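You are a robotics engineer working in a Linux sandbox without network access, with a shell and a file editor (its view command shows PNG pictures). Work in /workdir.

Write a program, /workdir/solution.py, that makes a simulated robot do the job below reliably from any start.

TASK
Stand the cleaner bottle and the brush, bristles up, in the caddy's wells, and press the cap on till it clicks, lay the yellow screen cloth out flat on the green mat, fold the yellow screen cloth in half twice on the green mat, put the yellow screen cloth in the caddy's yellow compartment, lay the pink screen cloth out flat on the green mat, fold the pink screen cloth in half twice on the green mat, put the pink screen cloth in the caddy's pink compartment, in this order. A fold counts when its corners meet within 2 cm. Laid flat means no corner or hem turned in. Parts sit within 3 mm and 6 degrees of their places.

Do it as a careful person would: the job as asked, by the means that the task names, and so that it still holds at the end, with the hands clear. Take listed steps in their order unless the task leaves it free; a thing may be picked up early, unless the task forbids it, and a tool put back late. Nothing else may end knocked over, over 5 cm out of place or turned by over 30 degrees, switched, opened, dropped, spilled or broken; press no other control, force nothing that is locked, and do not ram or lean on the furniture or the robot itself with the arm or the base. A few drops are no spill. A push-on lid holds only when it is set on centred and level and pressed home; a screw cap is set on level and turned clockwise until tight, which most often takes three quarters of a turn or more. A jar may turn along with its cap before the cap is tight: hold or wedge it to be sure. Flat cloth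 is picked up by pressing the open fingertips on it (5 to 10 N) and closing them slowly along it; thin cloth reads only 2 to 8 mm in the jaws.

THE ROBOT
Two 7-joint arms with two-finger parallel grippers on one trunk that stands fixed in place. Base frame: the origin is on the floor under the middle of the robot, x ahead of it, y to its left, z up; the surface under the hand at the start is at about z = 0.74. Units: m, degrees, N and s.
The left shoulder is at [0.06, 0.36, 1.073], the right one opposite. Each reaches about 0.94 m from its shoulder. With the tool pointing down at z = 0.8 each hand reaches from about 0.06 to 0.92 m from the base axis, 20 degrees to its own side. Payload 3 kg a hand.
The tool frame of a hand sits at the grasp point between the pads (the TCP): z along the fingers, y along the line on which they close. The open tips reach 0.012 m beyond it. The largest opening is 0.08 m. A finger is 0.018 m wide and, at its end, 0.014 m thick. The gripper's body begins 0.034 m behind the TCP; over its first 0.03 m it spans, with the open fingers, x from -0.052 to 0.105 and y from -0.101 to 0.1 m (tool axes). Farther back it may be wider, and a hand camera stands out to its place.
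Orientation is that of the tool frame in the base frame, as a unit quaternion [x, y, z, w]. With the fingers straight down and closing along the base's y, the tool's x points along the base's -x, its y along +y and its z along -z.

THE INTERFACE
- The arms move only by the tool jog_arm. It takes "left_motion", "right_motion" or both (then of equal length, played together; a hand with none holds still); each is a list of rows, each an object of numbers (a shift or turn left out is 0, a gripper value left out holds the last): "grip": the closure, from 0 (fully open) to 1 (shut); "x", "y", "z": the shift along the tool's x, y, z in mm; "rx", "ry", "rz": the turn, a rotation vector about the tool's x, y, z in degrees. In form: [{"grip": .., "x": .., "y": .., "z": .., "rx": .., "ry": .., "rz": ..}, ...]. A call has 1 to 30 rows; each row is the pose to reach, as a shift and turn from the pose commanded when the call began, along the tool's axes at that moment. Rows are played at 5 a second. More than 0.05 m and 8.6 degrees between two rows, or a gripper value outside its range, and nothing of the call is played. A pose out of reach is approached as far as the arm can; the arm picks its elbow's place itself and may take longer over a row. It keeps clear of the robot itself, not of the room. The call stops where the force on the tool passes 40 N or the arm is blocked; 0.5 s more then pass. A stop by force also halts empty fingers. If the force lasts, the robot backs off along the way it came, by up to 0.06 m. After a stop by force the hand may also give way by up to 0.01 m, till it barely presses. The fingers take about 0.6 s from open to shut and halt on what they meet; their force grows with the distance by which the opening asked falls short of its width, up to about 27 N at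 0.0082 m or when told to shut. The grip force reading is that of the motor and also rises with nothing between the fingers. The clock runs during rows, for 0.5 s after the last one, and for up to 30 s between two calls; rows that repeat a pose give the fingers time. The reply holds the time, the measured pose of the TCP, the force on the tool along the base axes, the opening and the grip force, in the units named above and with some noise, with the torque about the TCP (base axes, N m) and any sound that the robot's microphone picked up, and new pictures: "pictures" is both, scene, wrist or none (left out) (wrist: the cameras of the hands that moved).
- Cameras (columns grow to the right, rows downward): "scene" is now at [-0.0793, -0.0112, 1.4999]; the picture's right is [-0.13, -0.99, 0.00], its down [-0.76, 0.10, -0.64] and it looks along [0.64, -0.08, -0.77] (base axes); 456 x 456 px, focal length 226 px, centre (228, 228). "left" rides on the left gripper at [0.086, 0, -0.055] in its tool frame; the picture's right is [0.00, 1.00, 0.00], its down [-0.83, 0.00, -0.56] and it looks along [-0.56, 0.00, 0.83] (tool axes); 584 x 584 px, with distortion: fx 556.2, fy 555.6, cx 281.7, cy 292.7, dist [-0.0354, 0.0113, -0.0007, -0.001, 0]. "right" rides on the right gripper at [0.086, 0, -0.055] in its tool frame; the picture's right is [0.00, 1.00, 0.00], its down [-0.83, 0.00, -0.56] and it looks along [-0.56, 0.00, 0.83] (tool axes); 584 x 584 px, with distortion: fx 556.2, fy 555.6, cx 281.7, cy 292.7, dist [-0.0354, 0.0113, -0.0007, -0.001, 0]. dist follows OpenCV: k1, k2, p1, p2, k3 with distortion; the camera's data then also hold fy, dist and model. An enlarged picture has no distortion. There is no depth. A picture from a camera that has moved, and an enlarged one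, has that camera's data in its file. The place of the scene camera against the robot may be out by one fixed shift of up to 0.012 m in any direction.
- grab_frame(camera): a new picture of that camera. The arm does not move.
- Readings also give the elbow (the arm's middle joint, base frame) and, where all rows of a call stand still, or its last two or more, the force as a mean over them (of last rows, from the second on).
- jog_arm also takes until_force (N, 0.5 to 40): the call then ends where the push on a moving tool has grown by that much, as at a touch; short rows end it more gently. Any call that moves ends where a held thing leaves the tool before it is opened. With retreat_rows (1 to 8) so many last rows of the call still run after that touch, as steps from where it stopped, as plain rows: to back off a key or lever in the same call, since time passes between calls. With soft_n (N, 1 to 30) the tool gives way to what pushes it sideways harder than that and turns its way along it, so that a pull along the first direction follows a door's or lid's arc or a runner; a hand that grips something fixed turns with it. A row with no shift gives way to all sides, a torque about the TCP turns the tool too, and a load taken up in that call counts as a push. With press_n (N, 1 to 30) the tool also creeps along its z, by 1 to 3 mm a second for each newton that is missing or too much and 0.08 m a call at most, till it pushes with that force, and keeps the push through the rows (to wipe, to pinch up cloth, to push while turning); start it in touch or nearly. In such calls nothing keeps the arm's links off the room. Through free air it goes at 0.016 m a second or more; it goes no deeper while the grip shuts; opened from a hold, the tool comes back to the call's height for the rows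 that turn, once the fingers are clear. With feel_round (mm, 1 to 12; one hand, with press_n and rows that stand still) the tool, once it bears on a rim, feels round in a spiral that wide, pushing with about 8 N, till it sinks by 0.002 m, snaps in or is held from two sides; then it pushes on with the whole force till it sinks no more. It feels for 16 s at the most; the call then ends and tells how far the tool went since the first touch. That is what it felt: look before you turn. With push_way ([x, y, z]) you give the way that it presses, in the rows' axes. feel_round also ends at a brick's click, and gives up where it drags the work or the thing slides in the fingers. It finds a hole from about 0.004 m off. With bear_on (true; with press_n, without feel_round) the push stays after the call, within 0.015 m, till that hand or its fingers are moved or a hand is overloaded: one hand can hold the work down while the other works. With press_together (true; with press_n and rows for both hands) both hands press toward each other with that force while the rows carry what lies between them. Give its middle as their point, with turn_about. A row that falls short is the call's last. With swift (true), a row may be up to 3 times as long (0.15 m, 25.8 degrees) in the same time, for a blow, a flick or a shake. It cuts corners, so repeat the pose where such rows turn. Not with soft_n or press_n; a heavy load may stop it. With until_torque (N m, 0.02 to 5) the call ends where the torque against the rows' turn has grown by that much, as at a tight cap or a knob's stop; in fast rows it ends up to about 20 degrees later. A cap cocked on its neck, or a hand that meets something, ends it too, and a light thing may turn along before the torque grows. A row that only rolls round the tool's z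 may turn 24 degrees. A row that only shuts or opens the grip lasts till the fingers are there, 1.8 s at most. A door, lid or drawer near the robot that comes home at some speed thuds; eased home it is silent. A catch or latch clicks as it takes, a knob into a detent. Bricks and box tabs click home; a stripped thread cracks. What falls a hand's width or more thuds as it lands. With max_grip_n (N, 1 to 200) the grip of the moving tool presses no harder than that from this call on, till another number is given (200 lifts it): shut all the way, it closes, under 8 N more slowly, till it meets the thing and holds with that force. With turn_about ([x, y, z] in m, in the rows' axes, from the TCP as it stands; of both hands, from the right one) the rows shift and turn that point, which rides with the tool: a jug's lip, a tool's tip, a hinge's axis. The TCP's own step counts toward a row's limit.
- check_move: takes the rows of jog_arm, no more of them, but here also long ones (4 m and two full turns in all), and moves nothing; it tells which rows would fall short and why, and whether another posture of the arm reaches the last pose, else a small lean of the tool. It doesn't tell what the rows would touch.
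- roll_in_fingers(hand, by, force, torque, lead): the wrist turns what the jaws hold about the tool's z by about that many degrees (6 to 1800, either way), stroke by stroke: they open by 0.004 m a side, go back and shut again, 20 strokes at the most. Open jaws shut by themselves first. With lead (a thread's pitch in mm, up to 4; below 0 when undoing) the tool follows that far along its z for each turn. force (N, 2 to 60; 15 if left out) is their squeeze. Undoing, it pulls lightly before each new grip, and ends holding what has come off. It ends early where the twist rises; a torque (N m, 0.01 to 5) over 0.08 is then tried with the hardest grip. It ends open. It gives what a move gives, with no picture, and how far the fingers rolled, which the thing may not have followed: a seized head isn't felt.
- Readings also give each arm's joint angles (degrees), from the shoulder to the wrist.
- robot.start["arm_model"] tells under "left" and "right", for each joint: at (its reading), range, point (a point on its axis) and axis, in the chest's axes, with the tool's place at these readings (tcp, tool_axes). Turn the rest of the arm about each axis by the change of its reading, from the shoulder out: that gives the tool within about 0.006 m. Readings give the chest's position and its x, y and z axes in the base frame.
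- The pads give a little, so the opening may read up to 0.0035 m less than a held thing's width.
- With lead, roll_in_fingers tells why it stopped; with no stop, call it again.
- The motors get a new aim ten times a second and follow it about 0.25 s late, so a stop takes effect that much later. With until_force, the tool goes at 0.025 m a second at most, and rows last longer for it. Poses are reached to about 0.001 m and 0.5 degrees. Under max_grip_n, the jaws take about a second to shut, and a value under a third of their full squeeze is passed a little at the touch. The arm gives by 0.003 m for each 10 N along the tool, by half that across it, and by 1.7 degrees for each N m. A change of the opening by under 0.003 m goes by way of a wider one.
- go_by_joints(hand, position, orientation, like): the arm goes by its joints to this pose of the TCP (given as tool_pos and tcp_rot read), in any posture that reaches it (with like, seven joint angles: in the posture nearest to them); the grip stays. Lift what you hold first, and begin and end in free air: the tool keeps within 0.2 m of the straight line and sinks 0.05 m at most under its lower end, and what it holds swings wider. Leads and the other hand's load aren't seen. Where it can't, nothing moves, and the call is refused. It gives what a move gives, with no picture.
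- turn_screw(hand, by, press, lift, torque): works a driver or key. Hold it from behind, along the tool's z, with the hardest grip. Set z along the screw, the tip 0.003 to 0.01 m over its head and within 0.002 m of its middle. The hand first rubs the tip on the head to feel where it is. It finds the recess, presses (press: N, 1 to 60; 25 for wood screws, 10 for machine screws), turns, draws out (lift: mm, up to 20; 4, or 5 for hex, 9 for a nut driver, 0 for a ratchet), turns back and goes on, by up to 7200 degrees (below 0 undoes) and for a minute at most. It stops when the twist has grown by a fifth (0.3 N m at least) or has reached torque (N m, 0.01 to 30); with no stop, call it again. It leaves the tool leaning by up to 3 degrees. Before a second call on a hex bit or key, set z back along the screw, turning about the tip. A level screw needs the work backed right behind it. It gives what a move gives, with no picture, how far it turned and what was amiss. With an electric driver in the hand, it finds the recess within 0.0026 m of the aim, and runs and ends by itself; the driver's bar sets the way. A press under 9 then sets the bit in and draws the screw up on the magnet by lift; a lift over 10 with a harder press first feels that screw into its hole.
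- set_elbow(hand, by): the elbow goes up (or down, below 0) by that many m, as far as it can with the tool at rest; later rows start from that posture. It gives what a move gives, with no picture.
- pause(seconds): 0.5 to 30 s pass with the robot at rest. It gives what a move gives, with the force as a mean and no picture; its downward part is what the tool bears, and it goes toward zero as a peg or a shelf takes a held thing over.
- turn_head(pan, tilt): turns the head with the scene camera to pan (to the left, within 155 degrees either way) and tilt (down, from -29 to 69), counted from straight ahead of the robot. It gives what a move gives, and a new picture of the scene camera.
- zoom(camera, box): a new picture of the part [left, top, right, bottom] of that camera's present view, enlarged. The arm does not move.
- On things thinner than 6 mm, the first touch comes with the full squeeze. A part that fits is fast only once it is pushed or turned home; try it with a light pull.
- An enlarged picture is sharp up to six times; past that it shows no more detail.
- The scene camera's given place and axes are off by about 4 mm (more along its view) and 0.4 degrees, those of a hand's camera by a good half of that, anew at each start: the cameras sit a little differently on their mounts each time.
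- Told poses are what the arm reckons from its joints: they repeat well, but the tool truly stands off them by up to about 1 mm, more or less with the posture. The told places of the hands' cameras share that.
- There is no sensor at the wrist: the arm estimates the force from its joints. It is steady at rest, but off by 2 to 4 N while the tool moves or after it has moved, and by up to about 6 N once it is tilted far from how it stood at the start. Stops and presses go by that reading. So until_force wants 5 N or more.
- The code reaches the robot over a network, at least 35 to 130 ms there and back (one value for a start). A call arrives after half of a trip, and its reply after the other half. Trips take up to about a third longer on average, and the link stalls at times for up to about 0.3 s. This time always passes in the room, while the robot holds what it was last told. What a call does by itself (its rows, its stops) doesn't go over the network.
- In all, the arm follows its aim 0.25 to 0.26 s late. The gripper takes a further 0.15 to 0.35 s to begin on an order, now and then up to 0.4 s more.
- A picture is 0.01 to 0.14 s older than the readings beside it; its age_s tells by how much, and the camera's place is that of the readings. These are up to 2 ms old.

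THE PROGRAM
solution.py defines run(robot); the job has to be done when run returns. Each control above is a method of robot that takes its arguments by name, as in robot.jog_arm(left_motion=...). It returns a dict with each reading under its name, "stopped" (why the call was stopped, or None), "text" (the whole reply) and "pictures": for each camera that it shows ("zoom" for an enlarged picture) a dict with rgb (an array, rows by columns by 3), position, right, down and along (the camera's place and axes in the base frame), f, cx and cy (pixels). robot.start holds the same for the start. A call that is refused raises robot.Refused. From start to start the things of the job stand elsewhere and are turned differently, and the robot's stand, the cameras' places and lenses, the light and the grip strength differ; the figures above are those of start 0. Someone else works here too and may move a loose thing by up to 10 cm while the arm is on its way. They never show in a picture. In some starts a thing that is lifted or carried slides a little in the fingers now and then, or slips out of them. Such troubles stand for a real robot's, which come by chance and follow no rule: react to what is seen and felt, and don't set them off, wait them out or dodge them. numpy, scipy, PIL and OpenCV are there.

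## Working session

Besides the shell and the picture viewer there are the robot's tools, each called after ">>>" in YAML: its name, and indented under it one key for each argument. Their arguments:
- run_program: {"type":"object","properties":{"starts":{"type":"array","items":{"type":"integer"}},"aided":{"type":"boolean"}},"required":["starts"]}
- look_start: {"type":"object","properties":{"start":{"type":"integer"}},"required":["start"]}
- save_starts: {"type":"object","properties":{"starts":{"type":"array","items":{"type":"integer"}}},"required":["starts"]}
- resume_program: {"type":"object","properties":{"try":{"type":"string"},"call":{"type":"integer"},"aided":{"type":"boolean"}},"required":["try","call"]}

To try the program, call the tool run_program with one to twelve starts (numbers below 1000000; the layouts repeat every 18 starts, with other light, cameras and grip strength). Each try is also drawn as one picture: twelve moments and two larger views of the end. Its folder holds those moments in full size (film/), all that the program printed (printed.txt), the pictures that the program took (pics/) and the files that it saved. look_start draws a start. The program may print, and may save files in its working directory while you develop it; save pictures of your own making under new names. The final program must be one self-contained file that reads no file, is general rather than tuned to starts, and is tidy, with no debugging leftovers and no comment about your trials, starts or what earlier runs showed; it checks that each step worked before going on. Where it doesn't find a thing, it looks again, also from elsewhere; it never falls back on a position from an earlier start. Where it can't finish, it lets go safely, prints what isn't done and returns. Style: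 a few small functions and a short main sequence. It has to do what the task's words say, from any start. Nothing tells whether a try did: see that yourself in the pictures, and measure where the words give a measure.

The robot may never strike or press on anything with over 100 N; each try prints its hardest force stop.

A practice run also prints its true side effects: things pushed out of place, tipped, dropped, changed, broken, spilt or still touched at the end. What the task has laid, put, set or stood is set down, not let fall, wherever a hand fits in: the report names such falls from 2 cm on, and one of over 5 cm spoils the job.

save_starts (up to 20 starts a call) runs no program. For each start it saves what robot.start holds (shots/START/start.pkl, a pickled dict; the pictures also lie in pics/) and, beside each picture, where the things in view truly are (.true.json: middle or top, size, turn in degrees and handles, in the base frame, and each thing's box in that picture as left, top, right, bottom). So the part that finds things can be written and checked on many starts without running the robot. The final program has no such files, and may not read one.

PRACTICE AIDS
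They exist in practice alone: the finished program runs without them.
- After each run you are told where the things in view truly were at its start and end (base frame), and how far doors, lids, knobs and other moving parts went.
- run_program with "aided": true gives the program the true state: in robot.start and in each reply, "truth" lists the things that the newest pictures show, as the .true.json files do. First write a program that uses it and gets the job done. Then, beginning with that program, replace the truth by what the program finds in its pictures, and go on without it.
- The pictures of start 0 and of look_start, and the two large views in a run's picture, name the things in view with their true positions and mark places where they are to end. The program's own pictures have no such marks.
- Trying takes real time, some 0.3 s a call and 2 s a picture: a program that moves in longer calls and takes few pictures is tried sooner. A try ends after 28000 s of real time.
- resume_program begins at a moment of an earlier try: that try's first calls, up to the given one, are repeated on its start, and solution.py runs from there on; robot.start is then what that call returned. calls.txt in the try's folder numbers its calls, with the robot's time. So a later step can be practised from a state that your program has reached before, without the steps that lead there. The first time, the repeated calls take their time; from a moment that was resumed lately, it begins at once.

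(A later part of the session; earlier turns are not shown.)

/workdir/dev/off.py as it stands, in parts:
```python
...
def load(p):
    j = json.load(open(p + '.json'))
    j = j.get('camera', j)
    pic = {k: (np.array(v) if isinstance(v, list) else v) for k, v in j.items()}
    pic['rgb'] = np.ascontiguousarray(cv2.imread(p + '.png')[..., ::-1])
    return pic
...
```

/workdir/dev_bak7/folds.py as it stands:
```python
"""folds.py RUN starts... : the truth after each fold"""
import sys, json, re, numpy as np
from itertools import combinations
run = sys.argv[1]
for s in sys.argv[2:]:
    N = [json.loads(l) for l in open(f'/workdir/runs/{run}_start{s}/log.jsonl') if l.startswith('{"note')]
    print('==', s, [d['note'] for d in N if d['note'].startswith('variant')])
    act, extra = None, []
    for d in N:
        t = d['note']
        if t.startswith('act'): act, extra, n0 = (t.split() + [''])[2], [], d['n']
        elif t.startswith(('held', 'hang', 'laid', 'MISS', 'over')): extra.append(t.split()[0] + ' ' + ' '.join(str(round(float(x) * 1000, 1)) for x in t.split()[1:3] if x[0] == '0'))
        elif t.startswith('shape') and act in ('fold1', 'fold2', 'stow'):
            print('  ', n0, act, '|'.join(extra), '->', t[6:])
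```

```bash
cd /workdir; cat dev/skills.py
```

```text
# ---------------------------------------------------------------- the work place

SHOULDER = {hand: np.array([0.06, 0.36 * side, 1.073]) for hand, side in SIDE.items()}
TILT = 21       # of the fingers that set a hem down
ELBOW_UP = [10, 10, 0, 125, 0, 55, -80]     # joint angles


def view_pose(centre, height, yaw, pitch=-30):
    """The hand pose whose camera looks at a point of the table from that height."""
    turn = attitude(yaw, pitch)
    along = turn.apply([-0.56, 0, 0.83])
    camera = np.array([*centre[:2], TABLE]) + along * height / along[2]
    return (*(camera - turn.apply([0.086, 0, -0.055])), yaw, pitch, 0)


def strain(hand, place):
    """By how much a pose, or a place on the table, lies beyond the reach of a hand."""
    pose = np.r_[place, (0, 0, TOUCH, 0, 0, 0)[len(place):]]
    axis = attitude(*pose[3:]).apply(UP) if pose[4:].any() else -UP
    wrist = pose[:3] - 0.207 * axis - SHOULDER[hand]
    stretch = np.hypot(np.linalg.norm(np.cross(wrist, axis)) - 0.088, wrist @ axis) - 0.711
    return max(stretch, 0.24 - dist(pose, SHOULDER[hand]), 0.27 - pose[0])


def in_reach(hand, place):
    return strain(hand, place) < 0


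def pair(middle, angle, gap, z, pitch=0):
    """Poses of two hands side by side, cameras outward, the pair facing angle."""
    return {hand: (*(middle + side * towards(angle + 90) * gap / 2), z, angle - 90 * side, pitch, 0)
            for hand, side in SIDE.items()}


def leaning(poses, ahead, roll):
    """The same poses with the fingers pointing that many degrees ahead."""
    return {hand: (*pose[:5], roll * np.sign(towards(pose[3] + 90) @ ahead)) for hand, pose in poses.items()}


def in_turn(*pairs):
    return {hand: [poses[hand] for poses in pairs] for hand in SIDE}


def pair_angle(left, right):
    return wrap(heading(np.subtract(left[:2], right[:2])) - 90)


def lean(gap):
    """Hands that work close together lean apart."""
    return float(np.clip((0.16 - gap) * 250, 0, 15))


class Bench(Arms):
    """The arms together with what has been found out about the work place."""

    def __init__(self, robot):
        super().__init__(robot)
        self.errors = {}        # of the hand cameras' mounts
        self.mat = None         # near edge, far edge, left edge
        self.caddy = None       # x, y, and the heading from the yellow to the pink compartment
        self.places = {}        # where each part and cloth was last seen or put
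        self.other = None       # outline of the cloth that waits its turn

    def picture(self, hand):
        return corrected(self.state['pictures'][hand], self.errors.get(hand, np.zeros(6)))

    def calibrate(self, centre):
        views = []
        for turn, height, pitch in ((50, 0.3, 0), (0, 0.47, -8), (-50, 0.3, 0)):
            self.move({hand: [view_pose(centre, height, turn - 90 * side, pitch)] for hand, side in SIDE.items()},
                      smooth=2, opening=0.08, pictures='wrist')
            views += [(hand, self.state['pictures'][hand]) for hand in SIDE]
        self.errors = mount_errors(views, centre)

    def find_bearings(self):
        """Finds the mat and the caddy with the head's camera, then more closely with those of the hands."""
        pic = self.state['pictures']['scene']
        for pan in (0, -25, 25, None):
            self.mat = mat_bounds(pic, (0.65, 0), 0.75)
            self.caddy, match = caddy_pose(pic, (0.65, -0.15), 0.5)
            if self.mat is not None and match > 0.25:
                break
            if pan is None:
                raise Failed('the mat and the caddy are not to be seen')
            self.move({hand: [(0.45, 0.6 * side, 1.1)] for hand, side in SIDE.items()})
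            pic = self.robot.turn_head(pan=pan, tilt=48)['pictures']['scene']
        near, right, left = self.room()
        for name in COMPARTMENTS:
            ring = self.outline_in(pic, name, (near + 0.2, left))
            self.places[name] = np.array([near + 0.2, left]) if ring is None else ring.mean(axis=0)
        self.calibrate(np.array([near + 0.15, right + 0.14]))
        end = ((self.mat[0] + self.mat[1]) / 2, self.mat[2] - 0.2)
        self.move({'left': [view_pose(end, 0.6, -90)], 'right': [self.rest_pose('right')]}, pictures='wrist')
        closer = mat_bounds(self.picture('left'), end, 0.33)
        if closer is not None:
            self.mat = np.where(abs(closer - self.mat) < 0.04, closer, self.mat)

    def look_at_caddy(self, *first_view):
        """Finds the caddy anew with the right hand's camera from (height, yaw, pitch), and gives the picture."""
        self.untwist()
        self.park('left')
        for view in (first_view, (0.58, 90, -10), (0.58, 45, -10)):
            self.move({'right': [view_pose(self.caddy, *view)]}, opening=0.08, pictures='wrist')
            pic = self.picture('right')
            caddy, match = caddy_pose(pic, self.caddy, 0.3)
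            if match > 0.4:
                self.caddy = caddy
                return pic
        raise Failed('the caddy is not to be seen')

    def well(self, part):
        return in_caddy(self.caddy, part.well)

    def caddy_corners(self, margin=0.0):
        return in_caddy(self.caddy, rectangle((0, 0), 0.195 + margin, 0.128 + margin))

    def room(self):
        """The free part of the mat: its near, right and left bounds."""
        return max(self.mat[0] + 0.02, 0.38), self.caddy_corners()[:, 1].max() + 0.04, self.mat[2] - 0.16

    def placed(self, figure):
        """The shift that brings a figure into the free part of the mat, as near to both arms as may be."""
        near, right, left = self.room()
        low, high = np.min(figure, axis=0), np.max(figure, axis=0)
        return np.array([near - low[0], max(right - low[1], min(-(low[1] + high[1]) / 2, left - high[1]))])

    def rest_pose(self, hand):
        y = self.room()[1] - 0.2 if hand == 'right' else max(self.room()[1] + 0.35, 0.3)
        return (0.53, y, 1.03, -90 * SIDE[hand], 0, 0)

    def park(self, hand):
        if not self.is_at(hand, self.rest_pose(hand)):
            self.move({hand: [self.rest_pose(hand)]})

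    def untwist(self):
        """Sets right an empty arm whose elbow has wandered aside, before it meets a joint's limit or the other arm."""
        for hand in SIDE:
            joints, pose = self.state[hand + '_joint angles'], self.rest_pose(hand)
            if abs(joints[2]) > 25 or joints[3] < 20:
                self.move({hand: [(KEEP, KEEP, max(self.pose(hand)[2], 1.0))]})
                try:
                    self.state = self.robot.go_by_joints(hand=hand, position=[float(v) for v in pose[:3]], like=ELBOW_UP,
                                                         orientation=attitude(*pose[3:]).as_quat().tolist())
                except self.robot.Refused as why:
                    note(self, 'REFUSED', hand, joints, why)
                self.aims[hand] = self.measured(hand)

    def outline_in(self, pic, name, centre):
        """The largest outline of a colour on the mat to the left of the caddy."""
        self.plan = plan = Plan(pic, centre, 0.36, TABLE + 0.002)
        bounds = [(self.mat[0] - 0.03, self.caddy[1]), (self.mat[1] + 0.1, self.mat[2] + 0.03)]
        within = cv2.rectangle(np.zeros(plan.rgb.shape[:2], np.uint8), *plan.pixels(bounds).tolist(), 1, -1)
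        cv2.fillPoly(within, [plan.pixels(self.caddy_corners(-0.005))], 0)
        return largest(plan, cv2.morphologyEx(colour(plan.rgb, name), cv2.MORPH_CLOSE, np.ones((3, 3), np.uint8)) & within)

    def cloth_outline(self, name, centre, height):
        """The cloth's outline as the left hand's camera sees it from above, and whether it is seen whole."""
        views = [view_pose(centre + 0.1 * height * towards(yaw), height, yaw) for yaw in (-90, -115, -140, -165)]
        self.untwist()
        self.move({'left': [min(views, key=lambda view: max(strain('left', view), -0.04))], 'right': [self.rest_pose('right')]},
                  opening=0.08, pictures='wrist')
        pic = self.picture('left')
        ring = self.outline_in(pic, name, centre)
        if ring is None:
            return None, False
        u, v = project(pic, np.c_[ring, np.full(len(ring), TABLE)]).T
        across = abs(u - pic['cx'])
        return ring, not np.any((across > 274) | (v < 6) | (v > 576) | ((v > 420) & (across > 188)))

    def find_cloth(self, name, height=0.52):
        """The cloth's outline, looked for where it should be and then all over the mat. None if it is not there."""
        near, right, left = self.room()
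        others = [np.array([x, y]) for y in (left, right + 0.1) for x in (near + 0.28, near + 0.1)]
        centre = self.places[name]
        for _ in range(7):
            ring, whole = self.cloth_outline(name, np.array([np.clip(centre[0], 0.42, 0.74), centre[1]]), height)
            if whole or ring is None and not others:
                break
            centre, height = others.pop(0) if ring is None else (ring.min(axis=0) + ring.max(axis=0)) / 2, 0.58
        if ring is not None:
            self.places[name] = ring.mean(axis=0)
            seen(self, name, ring)
        return ring

    def cloth_in_caddy(self, name):
        plan = Plan(self.look_at_caddy(0.47, 90, -26), self.caddy, 0.28, FLOOR + 0.004)
        within = cv2.fillPoly(np.zeros(plan.rgb.shape[:2], np.uint8), [plan.pixels(self.caddy_corners(0.03))], 1)
        ring = largest(plan, cv2.morphologyEx(colour(plan.rgb, name) & within, cv2.MORPH_OPEN, disc(19)))
        seen(self, name, ring, plan)
        return ring

    def on_mat(self, points, margin):
        return all(self.mat[0] - margin < x < self.mat[1] + margin and y < self.mat[2] + margin for x, y in points)

    def can_pinch(self, hand, spot):
        fingers = [spot.at + towards(spot.across) * offset for offset in (-0.04, 0, 0.04)]
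        blocks = [self.caddy_corners(0.008)] + ([] if self.other is None else [self.other])
        return (in_reach(hand, spot.at) and in_reach(hand, spot.at + spot.shift) and self.on_mat(fingers, 0.014)
                and all(depth_in(block, finger) < -0.012 for block in blocks for finger in fingers))

    def can_hold(self, spots):
        left, right = spots['left'].at, spots['right'].at
        angle, gap = pair_angle(left, right), dist(left, right)
        yaws = [wrap(spots[hand].across + 90, angle - 90 * side, 180) for hand, side in SIDE.items()]
        twist = max(abs(yaw - angle + 90 * side) for yaw, side in zip(yaws, SIDE.values()))
        return (abs(angle) < (62 if gap > 0.2 else 50) and gap > 0.095 + 0.002 * twist
                and all(abs(yaw + 80 * side) < 90 for yaw, side in zip(yaws, SIDE.values()))
                and all(self.can_pinch(hand, spot) for hand, spot in spots.items()))


# ---------------------------------------------------------------- handling cloth

def wobbling(path):
    """The path with a slight turn in every other row: a row without any motion would wait for the fingers."""
    path = np.array(path)
    path[-2::-2, 3] += 0.6
    return path


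def slide(bench, shifts, last, step, force):
    """Presses the fingertips on the cloth and takes them to another opening in steps, each hand shifting along."""
    ends = {hand: bench.pose(hand)[:2] + shift for hand, shift in shifts.items()}
    for _ in range(3):
        firsts = {hand: bench.width(hand) for hand in shifts}
        counts = {hand: int(abs(last - opening) / step + 0.5) for hand, opening in firsts.items()}
        rows = np.arange(-5, max(counts.values()) + 2)
        paths, openings = {}, {}
        for hand, end in ends.items():
            pose, parts = bench.pose(hand), np.clip(rows / max(counts[hand], 1), 0, 1)
            path = np.array([[*(pose[:2] + part * (end - pose[:2])), *pose[2:]] for part in parts])
            paths[hand] = wobbling(path) if dist(end, pose) < 0.001 * counts[hand] else path
            openings[hand] = [None] * 5 + list(np.linspace(firsts[hand], last, counts[hand] + 1)[1:])
        reply = bench.play(paths, openings, press_n=force, max_grip_n=200)
        if not reply['stopped'] or all(abs(bench.width(hand) - last) < 0.005 for hand in shifts):
            break


def squeeze(bench, hands, rise, ease=0.003):
    """Eases the fingertips off the mat, shuts them and lifts. Cloth that is squeezed and pressed at once rears up."""
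    eased = {hand: np.r_[bench.pose(hand)[:2], bench.measured(hand)[2] + ease, bench.pose(hand)[3:]] for hand in hands}
    paths = {hand: [pose + (0, 0, rise * part, 0, 0, 0) for part in (0, 0, 0, 0.3, 1)] for hand, pose in eased.items()}
    for openings in ([None, 0], [0], [0]):
        if not bench.play(paths, dict.fromkeys(hands, openings), max_grip_n=P['grip'])['stopped']:
            break


def holding(bench, hands):
    return [hand for hand in hands if bench.width(hand) > 0.0009]


def hover(bench, spots, span):
    """Brings the open hands over their spots. True if they get there."""
    angle, pitch = 0, 0
    if len(spots) == 2:
        angle, pitch = pair_angle(spots['left'].at, spots['right'].at), lean(dist(spots['left'].at, spots['right'].at))
    for hand in set(SIDE) - set(spots):
        bench.park(hand)
    yaws = {hand: wrap(spot.across + 90, angle - (90 if len(spots) == 2 else 80) * SIDE[hand], 180) for hand, spot in spots.items()}
    return bench.go({hand: (*spot.at, TOUCH + 0.07, yaws[hand], pitch, 0) for hand, spot in spots.items()}, opening=span, max_grip_n=200)


def pinch(bench, spots, span=SPAN, force=7, rise=0.025, step=0.008, ajar=0.013):
    """Presses the open fingertips on the cloth, closes them slowly and lifts a little. True if every hand has cloth."""
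    bench.move({hand: [(*spot.at, TOUCH + 0.008)] for hand, spot in spots.items()}, speed=0.16)
    slide(bench, {hand: spot.shift * (1 - ajar / span) for hand, spot in spots.items()}, ajar, step, force)
    squeeze(bench, spots, rise)
    return len(holding(bench, spots)) == len(spots)


def smooth_out(bench, shifts, span, force):
    """Opens the fingers while they press on the cloth, which spreads what they had pinched up, and lifts them."""
    slide(bench, shifts, span, span / 5, force)
    bench.move({hand: [(KEEP, KEEP, TOUCH + 0.08)] for hand in shifts})


def put_back(bench, spots, span=SPAN):
    if all(dist(bench.pose(hand), spot.at + spot.shift) < 0.02 and bench.pose(hand)[2] < TOUCH + 0.05
           for hand, spot in spots.items()):
        bench.move({hand: [(KEEP, KEEP, TOUCH + 0.005)] for hand in spots}, speed=0.08)
        smooth_out(bench, {hand: -spot.shift for hand, spot in spots.items()}, span, 7)


def let_down(bench):
    """Sets down the cloth that still hangs from a hand, and gives its new middle."""
    near, right, left = bench.room()
    for hand in holding(bench, [hand for hand in SIDE if bench.width(hand) < 0.03]):
        other = other_hand(hand)
        x, y = near + 0.12, right + (0.34 if hand == 'left' else 0.06)
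        bench.move({hand: [(KEEP, KEEP, 1.1), (x, y - 0.25 * SIDE[hand], 1.1), (x, y, TOUCH + 0.012)],
                    other: [(KEEP, KEEP, 1.1), bench.rest_pose(other), ()]}, smooth=3)
        bench.move({hand: [()]}, opening=0.06)
        bench.move({hand: [(KEEP, KEEP, TOUCH + 0.08)]})
    return np.array([near + 0.12, right + 0.2])


def drag_out(bench, ring, first, last, skip=0):
    """Lifts the cloth by one tip and draws it along the mat from first to last. Gives its new middle."""
    middle = ring.mean(axis=0)
    ranked = sorted(tips(ring), key=lambda tip: (dist(tip.at, last) < 0.09) - tip.corner - 4 * dist(tip.at, middle))
    spots = [spot for tip in ranked for spot in tip_spots(tip)] + [edge_spot(ring, i) for i in range(0, len(ring), 20)]
    choices = [(hand, spot) for hand in SIDE for spot in spots if bench.can_pinch(hand, spot)]
    if not choices:
        raise Failed('no part of the cloth can be reached')
    hand, spot = choices[skip % len(choices)]
    show(bench, {hand: spot}, 'drag')
    if not (hover(bench, {hand: spot}, SPAN) and pinch(bench, {hand: spot})):
        note(bench, 'MISS', bench.width(hand))
        put_back(bench, {hand: spot})
        return None
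    if hand == 'right':
        return let_down(bench)
    over = middle if in_reach(hand, middle) else spot.at
    bench.move({hand: [(*over, 1.0), (*over, 1.16), (*first, 1.16, -90)]}, smooth=4)
    bench.move({hand: [(*(first + 0.36 * (last - first)), 1.04), (*(first + 0.87 * (last - first)), 0.81),
                       (*last, TOUCH + 0.01)]}, speed=0.19, smooth=3)
    bench.move({hand: [()]}, opening=0.06)
    bench.move({hand: [(KEEP, KEEP, TOUCH + 0.08)]})
    return (first + last) / 2


def along(course, end, ahead, angle, gap):
    """The poses of both hands on a course of (distance to go, height, roll)."""
    return in_turn(*[leaning(pair(end - ahead * back, angle, gap, z, lean(gap)), ahead, roll) for back, z, roll in course])


def over_edge(bench, end, top, length):
    """A course that lets a hanging cloth down in front of the table and draws it over the edge, that length below the hands.

    The edge strokes layers together and turns out corners that are tucked under.
    """
    edge = end[0] - bench.mat[0] + 0.023
    arc = [(edge - length * np.cos(rise), TABLE + length * np.sin(rise), -12 * rise + 5) for rise in (1.2, 0.8, 0.4)]
    return [(edge + 0.035, top, -20), (edge + 0.035, TABLE + length, -20), *arc]


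def lay_course(bench, hold, gap, top):
    """Where a held cloth is laid: the pair's angle, the way of the drag, its length and end, and the cloth's middle."""
    held = pair_angle(hold.spots['left'].at, hold.spots['right'].at)
    way = -1 if hold.body is None or hold.body @ towards(held) > 0 else 1
    side = SIDE.get(hold.corner_hand, 1)
    courses = []
    for angle in (35 * side, 0) if hold.corner_hand and hold.length < 0.17 else (0,):
        ahead, across = way * towards(angle), side * towards(angle + 90)
        if hold.body is None:
            figure = [across * (gap / 2 + 0.03), -across * (gap / 2 + 0.03), ahead * 0.08, -ahead * 0.22]
        else:
            corner = across * (gap / 2 + 0.014) + ahead * 0.085
            figure = [corner - a * across - b * ahead for a in (0, min(gap + 0.07, SIZE)) for b in (0, SIZE)]
        end = bench.placed(figure)
        runs = [run for run in np.arange(0.1, top - TABLE, 0.01)
                if all(in_reach(hand, pose) for hand, pose in pair(end - ahead * run, angle, gap, top).items())]
        runs *= all(in_reach(hand, pose) for hand, pose in pair(end + ahead * 0.04, angle, gap, TOUCH).items())
        courses.append((angle, ahead, max(runs, default=0.1), end, end + (np.min(figure, axis=0) + np.max(figure, axis=0)) / 2))
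    return max(courses, key=lambda course: min(course[2], 0.27))


def spread(bench, hold, span):
    """Lifts the cloth in two hands, pulls it taut and lays it down with its body trailing. Gives its new middle."""
    spots = {hand: widened(spot, span) for hand, spot in hold.spots.items()}
    if not (hover(bench, spots, span) and pinch(bench, spots, span)):
        note(bench, 'MISS', bench.width('left'), bench.width('right'))
        put_back(bench, spots, span)
        return None
    left, right = bench.pose('left')[:2], bench.pose('right')[:2]
    gap, top = dist(left, right), 1.04 if hold.length > 0.22 and hold.body is not None else 1.1
    angle, ahead, run, end, middle = lay_course(bench, hold, max(gap, hold.length), top)
    course = [(run, top, 0), (0.66 * run, TABLE + 0.72 * (top - TABLE), 0), (0.08, 0.81, TILT)]
    if ahead[0] > 0.99:
        course = over_edge(bench, end, top, 0.19)
    lifted = pair((left + right) / 2 + (0 if hold.body is None else 0.08 * hold.body), pair_angle(left, right), gap, 0.97, lean(gap))
    bench.move({hand: [lifted[hand], *poses] for hand, poses in along(course[:1], end, ahead, angle, gap).items()}, smooth=4)
    if len(holding(bench, SIDE)) == 2:
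        bench.move(along(course[:1], end, ahead, angle, max(gap, hold.length) + 0.05), speed=0.025, until_force=5)
    note(bench, 'gap', round(gap, 3), round(dist(bench.pose('left'), bench.pose('right')), 3), 'run', round(run, 2), bench.width('left'), bench.width('right'))
    gap = dist(bench.pose('left'), bench.pose('right'))
    if len(holding(bench, SIDE)) == 2:
        bench.move(along(course + [(0.03, TOUCH + 0.028, TILT), (0, TOUCH + 0.028, TILT)], end, ahead, angle, gap), speed=0.16, smooth=4)
    if len(holding(bench, SIDE)) < 2:
        note(bench, 'LOST', bench.width('left'), bench.width('right'))
        return let_down(bench)
    bench.move(along([(0, TOUCH + 0.005, TILT), (-0.003, TOUCH + 0.002, 0)], end, ahead, angle, gap), speed=0.04)
    note(bench, 'down', bench.pose('left')[:2].round(3).tolist(), bench.pose('right')[:2].round(3).tolist(), ahead.round(2).tolist())
    smooth_out(bench, dict.fromkeys(SIDE, ahead * 0.05), 0.08, 5)
    return middle


def nip(bench, at, yaw, span, shift, roll=0):
    """A pinch of the right hand, which leans away from the caddy's wells. True if it has cloth."""
    above = (*at, TOUCH + 0.14, yaw, -12, roll)
    bench.park('left')
    if not bench.go({'right': above}, opening=span, max_grip_n=200):
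        return False
    bench.move({'right': [(*at, TOUCH + 0.014)]})
    slide(bench, {'right': shift}, 0.012, 0.004, 5)
    squeeze(bench, ['right'], 0.004, 0.002)
    return bool(holding(bench, ['right']))


def fetch_back(bench, name):
    """Takes a cloth out of the caddy and lays it on the mat."""
    for attempt in range(4):
        ring = bench.cloth_in_caddy(name)
        if ring is None:
            return
        show(bench, {}, 'fetch')
        places = [in_caddy(bench.caddy, np.add(middle, offset)) for middle in COMPARTMENTS.values()
                  for offset in product((-0.035, 0, 0.035), (0, 0.03, 0.06))]
        at = sorted(places, key=lambda place: -depth_in(ring, place))[attempt]
        if nip(bench, at, bench.caddy[2] + 90, 0.06, np.zeros(2)):
            bench.places[name] = let_down(bench)
            return
        bench.move({'right': [(KEEP, KEEP, TOUCH + 0.14)]})


def on_the_mat(bench, name):
    """The cloth's outline on the mat; it is fetched if it lies in the caddy."""
    ring = bench.find_cloth(name)
    if ring is None:
        fetch_back(bench, name)
        ring = bench.find_cloth(name)
    if ring is None:
        raise Failed(f'the {name} cloth is not to be found')
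    return ring


def turn_on_mat(bench, ring, angle):
    """Turns the cloth about its middle under the open fingertips and shifts it within reach. Gives its new middle."""
    middle = centre_of(ring)
    turned = (ring - middle) @ np.array([towards(angle), towards(angle + 90)])
    goal = bench.placed(turned)
    pivot = np.maximum(goal, (goal[0], bench.room()[1] + np.linalg.norm(turned, axis=1).max() - 0.04))
    bench.park('right')
    if bench.go({'left': (*middle, TOUCH + 0.07, -85 - angle / 2, 0, 0)}, opening=0.08):
        bench.move({'left': [(KEEP, KEEP, TOUCH + 0.008)]}, speed=0.16)
        bench.play({'left': [bench.pose('left')] * 5}, press_n=5)
        bench.move({'left': [pivot, (*pivot, KEEP, -85 + angle / 2), goal]}, speed=0.08, press_n=5)
        bench.move({'left': [(KEEP, KEEP, TOUCH + 0.08)]})
    return goal


def nearly_open(ring):
    return area(ring) > 0.85 * SIZE ** 2


def ranked_holds(ring, crosswise, tried):
    """All ways to take the cloth in two hands, the best first. tried: the way into the cloth from a hem that was of no use."""
    def rated(hold):
        if hold.body is None:
            return hold
        share = 0.4 * nearly_open(ring) if hold.body @ tried > 0.7 else 1
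        return hold._replace(worth=hold.worth * share * (0.92 - 0.08 * hold.body[0]))
    found = tips(ring)
    holds = map(rated, [*corner_holds(ring, found), *hem_holds(ring, found), *(cross_holds(ring, found) if crosswise else ())])
    return sorted((hold for hold in holds if hold.worth > 0.1), key=lambda hold: -hold.worth)


def is_handy(bench, ring, hold):
    """Whether the hands get at a hold. A cloth that is nearly open is taken by its far hem, to go over the table's edge."""
    return bench.can_hold(hold.spots) and not (nearly_open(ring) and (hold.body is None or hold.body[0] > 0))


def worth_turning(ring, best, handy):
    """Whether a hem that the hands can't get at promises much more than the best one that they can."""
    return (best.body is not None and best.worth > max(0.55, 1.3 * handy[0].worth if handy else 0)
            and depth_in(ring, centre_of(ring)) > 0.055 and in_reach('left', centre_of(ring)))


def lay_flat(bench, name):
    """Opens the cloth out step by step until it lies flat where it can be folded. Gives its corners."""
    misses, stalls, widest, crosswise, turned, laid = 0, 0, 0, True, False, np.zeros(2)
    for _ in range(P['rounds']):
        ring = on_the_mat(bench, name)
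        corners = corners_of(ring)
        if has_shape(ring, SIZE, SIZE, 0.011, 0.011) and bench.on_mat(corners, 0.004) and first_creases(bench, corners):
            return corners
        if area(ring) > widest + 0.002:
            stalls, widest = 0, area(ring)
        elif not misses and not turned:
            stalls += 1
        holds = ranked_holds(ring, crosswise, laid * (stalls > 0)) if misses < 4 and stalls < 4 else []
        handy = [hold for hold in holds if is_handy(bench, ring, hold)]
        turned = bool(holds) and not turned and worth_turning(ring, holds[0], handy)
        if turned:
            show(bench, holds[0].spots, f'turn{-heading(-holds[0].body):.0f}')
            bench.places[name], laid = turn_on_mat(bench, ring, -heading(-holds[0].body)), np.zeros(2)
            continue
        handy = handy or [hold for hold in holds if bench.can_hold(hold.spots)]
        if handy:
            hold = handy[min(misses // 2, len(handy) - 1)]
            show(bench, hold.spots, f'{"x" if hold.body is None else "h" if hold.corner_hand else "c"}{hold.worth:.1f}' + ('' if hold.body is None else 'NF'[int(hold.body[0] < 0)]))
            middle = spread(bench, hold, SPAN + 0.014 * (misses % 2))
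            laid = np.zeros(2) if hold.body is None or middle is None else np.array([np.sign(hold.body[0]), 0])
        else:
            near, right, left = bench.room()
            first = np.array([near + 0.1, max(right + 0.02, -0.16)])
            middle = drag_out(bench, ring, first, np.array([near + 0.1, min(first[1] + 0.42, left + 0.08)]), misses)
            widest = 0
        misses = misses + 1 if middle is None else 0
        if middle is not None:
            bench.places[name], crosswise = middle, not handy or hold.body is not None
    raise Failed(f'the {name} cloth does not come to lie flat')


def move_aside(bench, name):
    """Gathers the cloth that has to wait at the mat's far left if it is in the other's way."""
    near, right, left = bench.room()
    x, y = min(bench.mat[1] - 0.1, 0.8), bench.mat[2] - 0.085
    for attempt in range(3):
        ring = on_the_mat(bench, name)
        if attempt == 2 or not np.any((ring[:, 0] < near + 0.33) & (ring[:, 1] < min(right + 0.38, left - 0.04))):
            break
        if drag_out(bench, ring, np.array([x - 0.08, y]), np.array([x + 0.02, y]), attempt) is not None:
            bench.places[name] = np.array([x - 0.04, y])
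    show(bench, {}, 'aside')
    return ring
```

```bash
cd /workdir; cat dev/hooks.py dev/logger.py; sed -n 1,40p dev/cloth.py; cat dev/mock.py
```

```text
def truth(r, name):
    for a in (r.get('truth') or []) if isinstance(r, dict) else (r or []):
        if a['name'] == name: return a
def note(bench, *a):
    bench.robot.note(*a)
_S = {'n': 0}
def seen(bench, name, ring, plan=None):
    if ring is None: return
    show(bench, {}, '')
    plan, found = plan or bench.plan, tips(ring)
    im = np.ascontiguousarray(plan.rgb[..., ::-1])
    px = lambda p: tuple(int(v) for v in plan.pixels(np.asarray(p)[:2])[0])
    for q in ring[::2]: cv2.circle(im, px(q), 0, (255, 255, 255), -1)
    t = truth(bench.robot.last_truth, name + ' screen cloth')
    if t:
        for k in t['own_corners']: cv2.circle(im, px(k), 6, (0, 0, 255), 2)
    for tip in found:
        if tip.corner > 0.2: cv2.putText(im, f'{tip.corner:.1f}', px(tip.at), 0, 0.7, (255, 255, 255), 2)
    Q = quad(ring)
    D = t and sorted(round(1000 * np.linalg.norm(np.subtract(a, b))) for a, b in combinations(t['own_corners'], 2))
    bench.robot.note('shape', _S['n'], name, t and t['lies_open'], D, (side_lengths(Q) * 1000).round().astype(int).tolist(), round(misfit(ring, Q) * 1000))
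    _S.update(im=im, px=px, name=name, c=(ring.min(0) + ring.max(0)) / 2, txt=f"{t['lies_open'] if t else ''} a{area(ring) / SIZE ** 2:.2f} m{misfit(ring, Q) * 1000:.0f}")
    bench.robot.note('seen', _S['n'], name, _S['txt'], t and t['own_corners'], side_lengths(Q).round(3).tolist(), round(bench.state['time']))
    np.save(f'ring{_S["n"]}.npy', ring)
def show(bench, spots, text):
    if 'im' not in _S: return
    im, px = _S.pop('im'), _S['px']
    for h, s in spots.items():
        d = towards(s.across) * 0.028
        cv2.line(im, px(s.at - d), px(s.at + d), (255, 0, 0) if h == 'left' else (255, 255, 0), 4)
    u, v = np.clip(px(_S['c']), 240, im.shape[0] - 240)
    im = np.ascontiguousarray(im[v - 240:v + 240, u - 240:u + 240][::-1, ::-1]) if False else np.ascontiguousarray(im[v - 240:v + 240, u - 240:u + 240])
    cv2.putText(im, _S['txt'] + ' ' + text, (5, 470), 0, 0.9, (255, 255, 255), 2)
    cv2.imwrite(f'o{_S["n"]}.jpg', im)
    bench.robot.note('act', _S['n'], text)
    _S['n'] += 1
MATS = {0:(.657,-.225),1:(.557,-.075),2:(.657,-.175),3:(.607,-.075),4:(.607,-.125),5:(.707,-.075),6:(.657,-.125),7:(.507,-.075),8:(.657,-.175),9:(.607,-.125),10:(.607,-.025),11:(.607,-.125),12:(.657,-.025),13:(.707,-.075),14:(.557,-.075),15:(.657,-.075),16:(.607,-.025),17:(.557,-.175)}
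def resumed(robot):
    """Bench for a resumed try; KNOWN is generated by dev/known.py."""
    robot = Logged(robot); bench = Bench(robot)
    p = np.r_[robot.start['left_tool_pos'], robot.start['right_tool_pos'], robot.start['time'] * 0.01]
    k = min(KNOWN, key=lambda k: np.abs(np.array(k['key']) - p).sum())
    mx, my = MATS[k['start'] % 18]
    bench.mat = (mx - 0.25, mx + 0.25, my + 0.585); bench.caddy = np.array([*k['caddy'][:2], k['caddy'][2] + 90])
    bench.errors = {h: np.array(e) for h, e in k['errors'].items()}
    note(bench, 'errors', k['errors']); note(bench, 'caddy', k['caddy'])
    return robot, bench, k['start'], k['tag']

NAMES = {'bottle': 'screen cleaner bottle', 'brush': 'dusting brush', 'cap': 'bottle cap'}
def check(bench, tag, found):
    o = []
    for k, foot in found.items():
        t = truth(bench.robot.last_truth, NAMES[k])
        o.append(f"{k} {((foot[:2] - t['centre'][:2]) * 1000).round(1).tolist()} z{t['foot_top_z'][0]} t{t['tilt']}" if t else f'{k} {foot.round(3).tolist()}')
    c = truth(bench.robot.last_truth, 'cleaning caddy')
    if c and tag == 'survey': o.append(f"caddy {((bench.caddy - (*c['centre'][:2], c['yaw'] + 90)) * (1000, 1000, 1)).round(1).tolist()}")
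    note(bench, tag, ' '.join(o))

def dump(bench):
    if bench.errors and 'dumped' not in _S:
        _S['dumped'] = 1
        note(bench, 'errors', {h: e.round(5).tolist() for h, e in bench.errors.items()}); note(bench, 'mat', np.round(bench.mat, 3).tolist())

_K = [0]
def snap(bench, cam, tag):
    if not P.get('snaps') or tag in P.get('skip', ()): return
    im = bench.robot.grab_frame(camera=cam)['pictures'][cam]['rgb']
    im = np.ascontiguousarray(im[P.get("v0", 290):P.get("v0", 290) + 294, 60:504, ::-1]).astype(np.uint8)
    cv2.putText(im, f'{_S["n"] - 1}:' + tag, (40, 30), 0, 0.9, (255, 255, 255), 2)
    cv2.imwrite(f's{_K[0]}.png', im); _K[0] += 1
_R = []
def draw(bench):
    if not P.get('draw'): return
    if not _R: _R.append(np.random.default_rng(int(abs(bench.robot.start['left_tool_pos'][0] * 1e5 + bench.robot.start['right_tool_pos'][1] * 1e4))))
    V = {k: v[_R[0].integers(len(v))] for k, v in P['draw'].items()}
    P.update(V); note(bench, 'draw', _json.dumps(V))

def now(bench, tag):
    if not P.get('snaps') or tag in P.get('skip', ()): return
    bench.robot.grab_frame(camera='scene')
    t = truth(bench.robot.last_truth, _S.get('name', 'yellow') + ' screen cloth')
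    if not t: return
    K = np.array(t['own_corners'])
    note(bench, 'now', tag, max(round(1000 * np.linalg.norm(K[i] - K[j])) for i, j in combinations(range(4), 2)), str(((K - K.mean(0)) * 1000).round().astype(int).tolist()).replace(' ', ''), 'top', t['top_z'],
          [(round(bench.state[h + '_ft_force'][2]), round((bench.state[h + '_tool_pos'][2] - TOUCH) * 1000), round(bench.width(h) * 1000, 1)) for h in SIDE])

import json as _json, time as _time
class Logged:
    """Development wrapper: writes every call and reply to log.jsonl."""
    def __init__(self, robot):
        self._r = robot; self.start = robot.start; self.Refused = robot.Refused
        self._f = open('log.jsonl', 'w'); self._n = 0; self._t = 0; self.last_truth = robot.start.get('truth')
    def note(self, *a):
        self._f.write(_json.dumps({'note': ' '.join(str(x) for x in a), 'n': self._n}) + '\n'); self._f.flush()
    def __getattr__(self, name):
        fn = getattr(self._r, name)
        def call(**kw):
            if self._t > P['cap']: P['cap'] = 1e9; raise Failed('time cap')
            r = fn(**kw); self._t = r.get('time', self._t)
            self._n += 1
            if r.get('truth'): self.last_truth = r['truth']
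            d = {k: v for k, v in r.items() if k not in ('pictures', 'truth', 'arm_model')}
            if r.get('truth'): d['truth'] = [t for t in r['truth'] if 'shirt' not in t['name']]
            a = {k: (v if not k.endswith('_motion') else [len(v), v[-1]]) for k, v in kw.items()}
            self._f.write(_json.dumps({'n': self._n, 'call': name, 'args': a, 'reply': d, 'pics': list(r.get('pictures') or {})}, default=lambda o: np.asarray(o).tolist()) + '\n'); self._f.flush()
            return r
        return call

def layout(robot):
    L = {0: [0.689, -0.432], 1: [0.597, -0.235], 2: [0.675, -0.334], 3: [0.591, -0.241], 4: [0.638, -0.298], 5: [0.726, -0.244], 6: [0.636, -0.284], 7: [0.521, -0.233], 8: [0.7, -0.334], 9: [0.605, -0.295], 10: [0.677, -0.184], 11: [0.591, -0.297], 12: [0.635, -0.235], 13: [0.727, -0.235], 14: [0.576, -0.256], 15: [0.693, -0.237], 16: [0.58, -0.187], 17: [0.58, -0.352]}
    c = [a for a in robot.start['truth'] if a['name'] == 'cleaning caddy'][0]['centre'][:2]
    return min(L, key=lambda i: abs(L[i][0] - c[0]) + abs(L[i][1] - c[1]))


# ---------------------------------------------------------------- reading a cloth's outline

SIZE = 0.295        # side of a cloth
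SPAN = 0.056        # opening with which one layer is pinched up
P = dict(low=0.004, ease=0.003, crest=0.014, release=0.02, roll=4, force=10, over=0.01, h=0.028, tilt=21, fwd=0.05, ajar=0.013, grip=20, pics=None, kitpics=None, rounds=36, slack=0.0004, ftol=0.0105, attempts=3, iron1=1, cap=1000)
STEP = 0.002        # spacing of an outline's points

Tip = namedtuple('Tip', 'index at edges runs corner')
Spot = namedtuple('Spot', 'at across shift')
Hold = namedtuple('Hold', 'worth spots body corner_hand length')


def area(ring):
    return cross(ring, np.roll(ring, -1, axis=0)).sum() / 2


def centre_of(ring):
    weights = cross(ring, np.roll(ring, -1, axis=0))
    return weights @ (ring + np.roll(ring, -1, axis=0)) / (3 * weights.sum())


def evened(outline):
    """The outline smoothed, counter-clockwise and in even steps."""
    ring = gaussian_filter1d(outline if area(outline) > 0 else outline[::-1], 1.5, axis=0, mode='wrap')
    ring = np.vstack([ring, ring[:1]])
    length = np.r_[0, np.cumsum(np.linalg.norm(np.diff(ring, axis=0), axis=1))]
    return np.array([np.interp(np.arange(0, length[-1], STEP), length, column) for column in ring.T]).T


def largest(plan, mask):
    """The outline of a mask's largest patch, if that is large enough for a cloth."""
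    return next((evened(outline) for outline in plan.outlines(mask)[:1] if abs(area(outline)) > 0.003), None)


def depth_in(ring, point):
    """How far a point lies inside an outline; below zero outside."""
    return cv2.pointPolygonTest(ring.astype(np.float32), (float(point[0]), float(point[1])), True)

"""Kinematic stand-in used only to catch crashes before a real try."""
import sys, os, pickle, numpy as np, cv2, random
from scipy.spatial.transform import Rotation as Rot
os.makedirs('/tmp/mock', exist_ok=True); os.chdir('/tmp/mock')
S = {}; exec(compile(open('/workdir/solution.py').read(), 'solution.py', 'exec'), S)
class Refused(Exception): pass
class Robot:
    Refused = Refused
    def __init__(s, n, seed):
        s.start = pickle.load(open(f'/workdir/shots/{n}/start.pkl', 'rb')); s.rng = np.random.default_rng(seed)
        import json, glob
        s.start['truth'] = json.load(open(glob.glob(f'/workdir/shots/{n}/**/*scene.true.json', recursive=True)[0]))
        if isinstance(s.start['truth'], dict): s.start['truth'] = [v for v in s.start['truth'].values() if isinstance(v, list)][0]
        s.st = {k: v for k, v in s.start.items() if k != 'pictures'}; s.calls = 0; s.worst = {}
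        s.mx, s.my = [t for t in s.start['truth'] if t['name'] == 'green mat'][0]['top'][:2]
    def pic(s, h):
        R = Rot.from_quat(s.st[h + '_tcp_rot']); p = dict(s.start['pictures'][h])
        p.update(position=np.array(s.st[h + '_tool_pos']) + R.apply([.086, 0, -.055]), right=R.apply([0, 1, 0]), down=R.apply([-.829, 0, -.559]), along=R.apply([-.559, 0, .829]))
        late = []; im = np.zeros((584, 584, 3), np.uint8); im[:] = (60, 120, 90)
        B = S['_B'][0] if S['_B'] else None
        for nm, col, c in (('yellow', (200, 170, 50), (s.mx - .08, s.my + .3)), ('pink', (220, 110, 150), (s.mx + .15, s.my + .48))):
            q = np.array([[-1, -1], [1, -1], [1, 1], [-1, 1]]) * .1475; k = s.rng.integers(4); a = s.rng.normal() * .06
            st, arg = S['_F'].get(nm, (0, 0))
            if B and nm in B.places and (nm == 'yellow' or 'yellow' in S['_IN']): c = B.places[nm]
            if st == 0 and nm == 'pink' and 'yellow' not in S['_IN']: q = q * .4
            elif st == 0:
                if k == 1: q = np.array([q[0], q[1], q[2], q[2] * .6 + q[3] * .4])
                if k == 2: q = q * s.rng.uniform(.3, 1, (4, 2))
                if k == 3: q = q[:3]
            elif st == 1: q = q * (.5, 1); a = arg
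            elif st == 2: q = q * .515; a = arg
            if nm in S['_IN']: late.append((col, q, S['in_caddy'](B.caddy, S['COMPARTMENTS'][nm]), np.radians(B.caddy[2]))); continue
            q = q @ np.array([[np.cos(a), np.sin(a)], [-np.sin(a), np.cos(a)]]) + c
            cv2.fillPoly(im, [S['project'](p, np.c_[q, np.full(len(q), .74)]).astype(np.int32)], col)
        c = [t for t in s.start['truth'] if t['name'] == 'cleaning caddy'][0]; cad = np.array([*c['centre'][:2], c['yaw'] + 90])
        px = lambda q: S['project'](p, np.c_[S['in_caddy'](cad, q), np.full(len(q), .744)]).astype(np.int32)
        cv2.fillPoly(im, [px(S['rectangle']((0, 0), .195, .128))], (130, 130, 130))
        for n, col in (('yellow', (230, 210, 60)), ('pink', (240, 150, 190))):
            cv2.fillPoly(im, [px(S['printed_frame'](n, .005)), px(S['printed_frame'](n, -.005))], col)
        for col, q, c, a in late:
            q = q @ np.array([[np.cos(a), np.sin(a)], [-np.sin(a), np.cos(a)]]) + c
            cv2.fillPoly(im, [S['project'](p, np.c_[q, np.full(len(q), .745)]).astype(np.int32)], col)
        if not hasattr(s, 'parts'): s.parts = {k: S['in_caddy'](cad, q) for k, q in (('BOTTLE', (-.05, 0)), ('BRUSH', (.05, .06)), ('CAP', (-.145, .065)))}
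        for k, col in (('CAP', (30, 50, 110)), ('BRUSH', (140, 105, 65)), ('BOTTLE', (50, 130, 210))):
            m = S['painted'](p, S[k], np.r_[s.parts[k], .744], S['UP']); im[m == 2] = col; im[m == 1] = (200, 200, 200)
        p['rgb'] = im
        return p
    def go_by_joints(s, hand, position, orientation, like):
        import json; json.dumps([position, orientation, like])
        s.st[hand + '_tool_pos'], s.st[hand + '_tcp_rot'], s.st[hand + '_joint angles'] = position, orientation, like
        return {**s.st, 'stopped': None, 'text': '', 'pictures': {}}
    def grab_frame(s, camera):
        return {**s.st, 'pictures': {camera: s.pic(camera.replace('scene', 'left'))}}
    def jog_arm(s, pictures=None, **kw):
        s.calls += 1; moved = []
        assert len({len(kw[k]) for k in kw if k.endswith('_motion')}) == 1
        for h in ('left', 'right'):
            rows = kw.get(h + '_motion')
            if rows is None: continue
            assert 1 <= len(rows) <= 30; moved.append(h)
            p0, R0 = np.array(s.st[h + '_tool_pos']), Rot.from_quat(s.st[h + '_tcp_rot']); lp, lr = np.zeros(3), Rot.identity()
            for r in rows:
                p, q = np.array([r.get(k, 0) for k in 'xyz']) / 1000, Rot.from_rotvec([r.get('r' + k, 0) for k in 'xyz'], degrees=True)
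                assert np.isfinite(p).all() and np.linalg.norm(p - lp) <= .05 and np.degrees((lr.inv() * q).magnitude()) <= 8.6, (p - lp, np.degrees((lr.inv() * q).magnitude()))
                lp, lr = p, q
                P_, R_ = p0 + R0.apply(p), R0 * q
                w = P_ - R_.apply([0, 0, .207]) - np.array([.06, .36 * S['SIDE'][h], 1.073]); z_ = R_.apply([0, 0, 1]); d = float(np.hypot(np.linalg.norm(w - z_ * (w @ z_)) - .088, w @ z_))
                f = sys._getframe(1); names = []
                while f: names.append(f.f_code.co_name); f = f.f_back
                fn = [n for n in names if n not in ('call', 'play', 'move', 'go', 'hover')][0]
                if d > s.worst.get((fn, h), (0,))[0]: s.worst[fn, h] = (round(d, 3), P_.round(2).tolist())
                if 'grip' in r: s.st[h + '_width'] = max(.08 * (1 - r['grip']), .005 if s.rng.random() < .97 else 0)
            s.st[h + '_tool_pos'], s.st[h + '_tcp_rot'] = p0 + R0.apply(lp), (R0 * lr).as_quat()
        if hasattr(s, 'parts') and 'right' in moved:
            tcp = s.st['right_tool_pos']; g = kw['right_motion'][-1].get('grip')
            if g is not None: s.held = next((k for k, q in s.parts.items() if g > .95 and np.linalg.norm(q - tcp[:2]) < .005), None)
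            if getattr(s, 'held', None): s.parts[s.held] = tcp[:2].copy(); s.st['right_width'] = S[s.held].grip_width
        if s.rng.random() < .05: s.st[moved[0] + '_joint angles'] = [0, 0, 50, 100, 0, 0, 0]
        s.st['time'] += .2 * len(rows or kw[moved[0] + '_motion']) + .6
        return {**s.st, 'truth': s.start['truth'], 'stopped': None, 'heard': 'snap' if 'feel_round' in kw else None, 'text': '', 'pictures': {h: s.pic(h) for h in moved} if pictures else {}}
S['_B'] = []; S['_F'] = {}; S['_IN'] = set()
_init = S['Bench'].__init__
def init(self, r): _init(self, r); S['_B'][:] = [self]
S['Bench'].__init__ = init
_fold = S['fold']
def fold(bench, name, angles, *more):
    a = _fold(bench, name, angles, *more)
    if a is not None: S['_F'][name] = (1 if len(angles) > 1 else 2, np.arctan2(a[1], a[0]))
    return a
S['fold'] = fold
_lay = S['lay_in']
def lay_in(bench, name): _lay(bench, name); S['_IN'].add(name)
S['lay_in'] = lay_in
_ra = S['ridge_ahead']
S['ridge_ahead'] = lambda *a: (_ra(*a), (0.01, 0))[1]
for n in map(int, sys.argv[1:]):
    S['_S'].clear(); S['_S']['n'] = 0; S['_F'].clear(); S['_IN'].clear(); S['_B'].clear()
    r = Robot(n, n); S['run'](r); print(n, 'calls', r.calls, 'time', round(r.st['time']), {k: v for k, v in r.worst.items() if v[0] > .713})
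```

```bash
cd /workdir; python3 -c "
import pickle
s=pickle.load(open('shots/0/start.pkl','rb'))
m=s['arm_model']['right']
print(m['range']); print(m['at']); print(s['arm_model']['left']['range'])
"; cat dev/ed.py; cat dev/folds.py
```

```text
[[-164.0, 164.0], [-99.0, 99.0], [-164.0, 164.0], [6.0, 174.0], [-164.0, 164.0], [-33.0, 179.0], [-209.0, 119.0]]
[-8.54, -8.18, 0.42, 133.9, 0.07, 54.28, -8.09]
[[-164.0, 164.0], [-99.0, 99.0], [-164.0, 164.0], [6.0, 174.0], [-164.0, 164.0], [-33.0, 179.0], [-209.0, 119.0]]
S, F, C, K, M, O, T = ('/workdir/dev/' + n + '.py' for n in 'skills fold cloth kit main core things'.split())
def sub(f, a, b, n=1):
    s = open(f).read(); assert a in s, (f, a); open(f, 'w').write(s.replace(a, b) if n == 0 else s.replace(a, b, n))
def between(f, a, b, new):
    s = open(f).read(); i = s.index(a); j = s.index(b, i + 1) if b else len(s); open(f, 'w').write(s[:i] + new + s[j:])
"""folds.py RUN starts... : the truth after each fold"""
import sys, json, re, numpy as np
run = sys.argv[1]
for s in sys.argv[2:]:
    N = [json.loads(l) for l in open(f'/workdir/runs/{run}_start{s}/log.jsonl') if l.startswith('{"note')]
    act, extra, prev = None, [], ''
    for d in N:
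        t = d['note']; w = t.split()
        if t.startswith('act'): act, extra, n0, k = (w + [''])[2], [], d['n'], w[1]
        elif t.startswith(('held', 'MISS', 'packet', 'arch')): extra.append(w[0][0] + ','.join(str(round(float(x) * 1000, 1)) for x in w[1:3] if x[0] == '0'))
        elif t.startswith('now'): extra.append(w[1] + w[2])
        elif t.startswith('draw'): extra.append(t[5:].replace('"', '').replace(' ', ''))
        elif t.startswith('shape'):
            if act in ('fold1', 'fold2', 'take'):
                print(f'{s}.{k}', n0, act, ' '.join(extra), '->', ' '.join(w[3:]).replace(', ', ','))
            act = None
```

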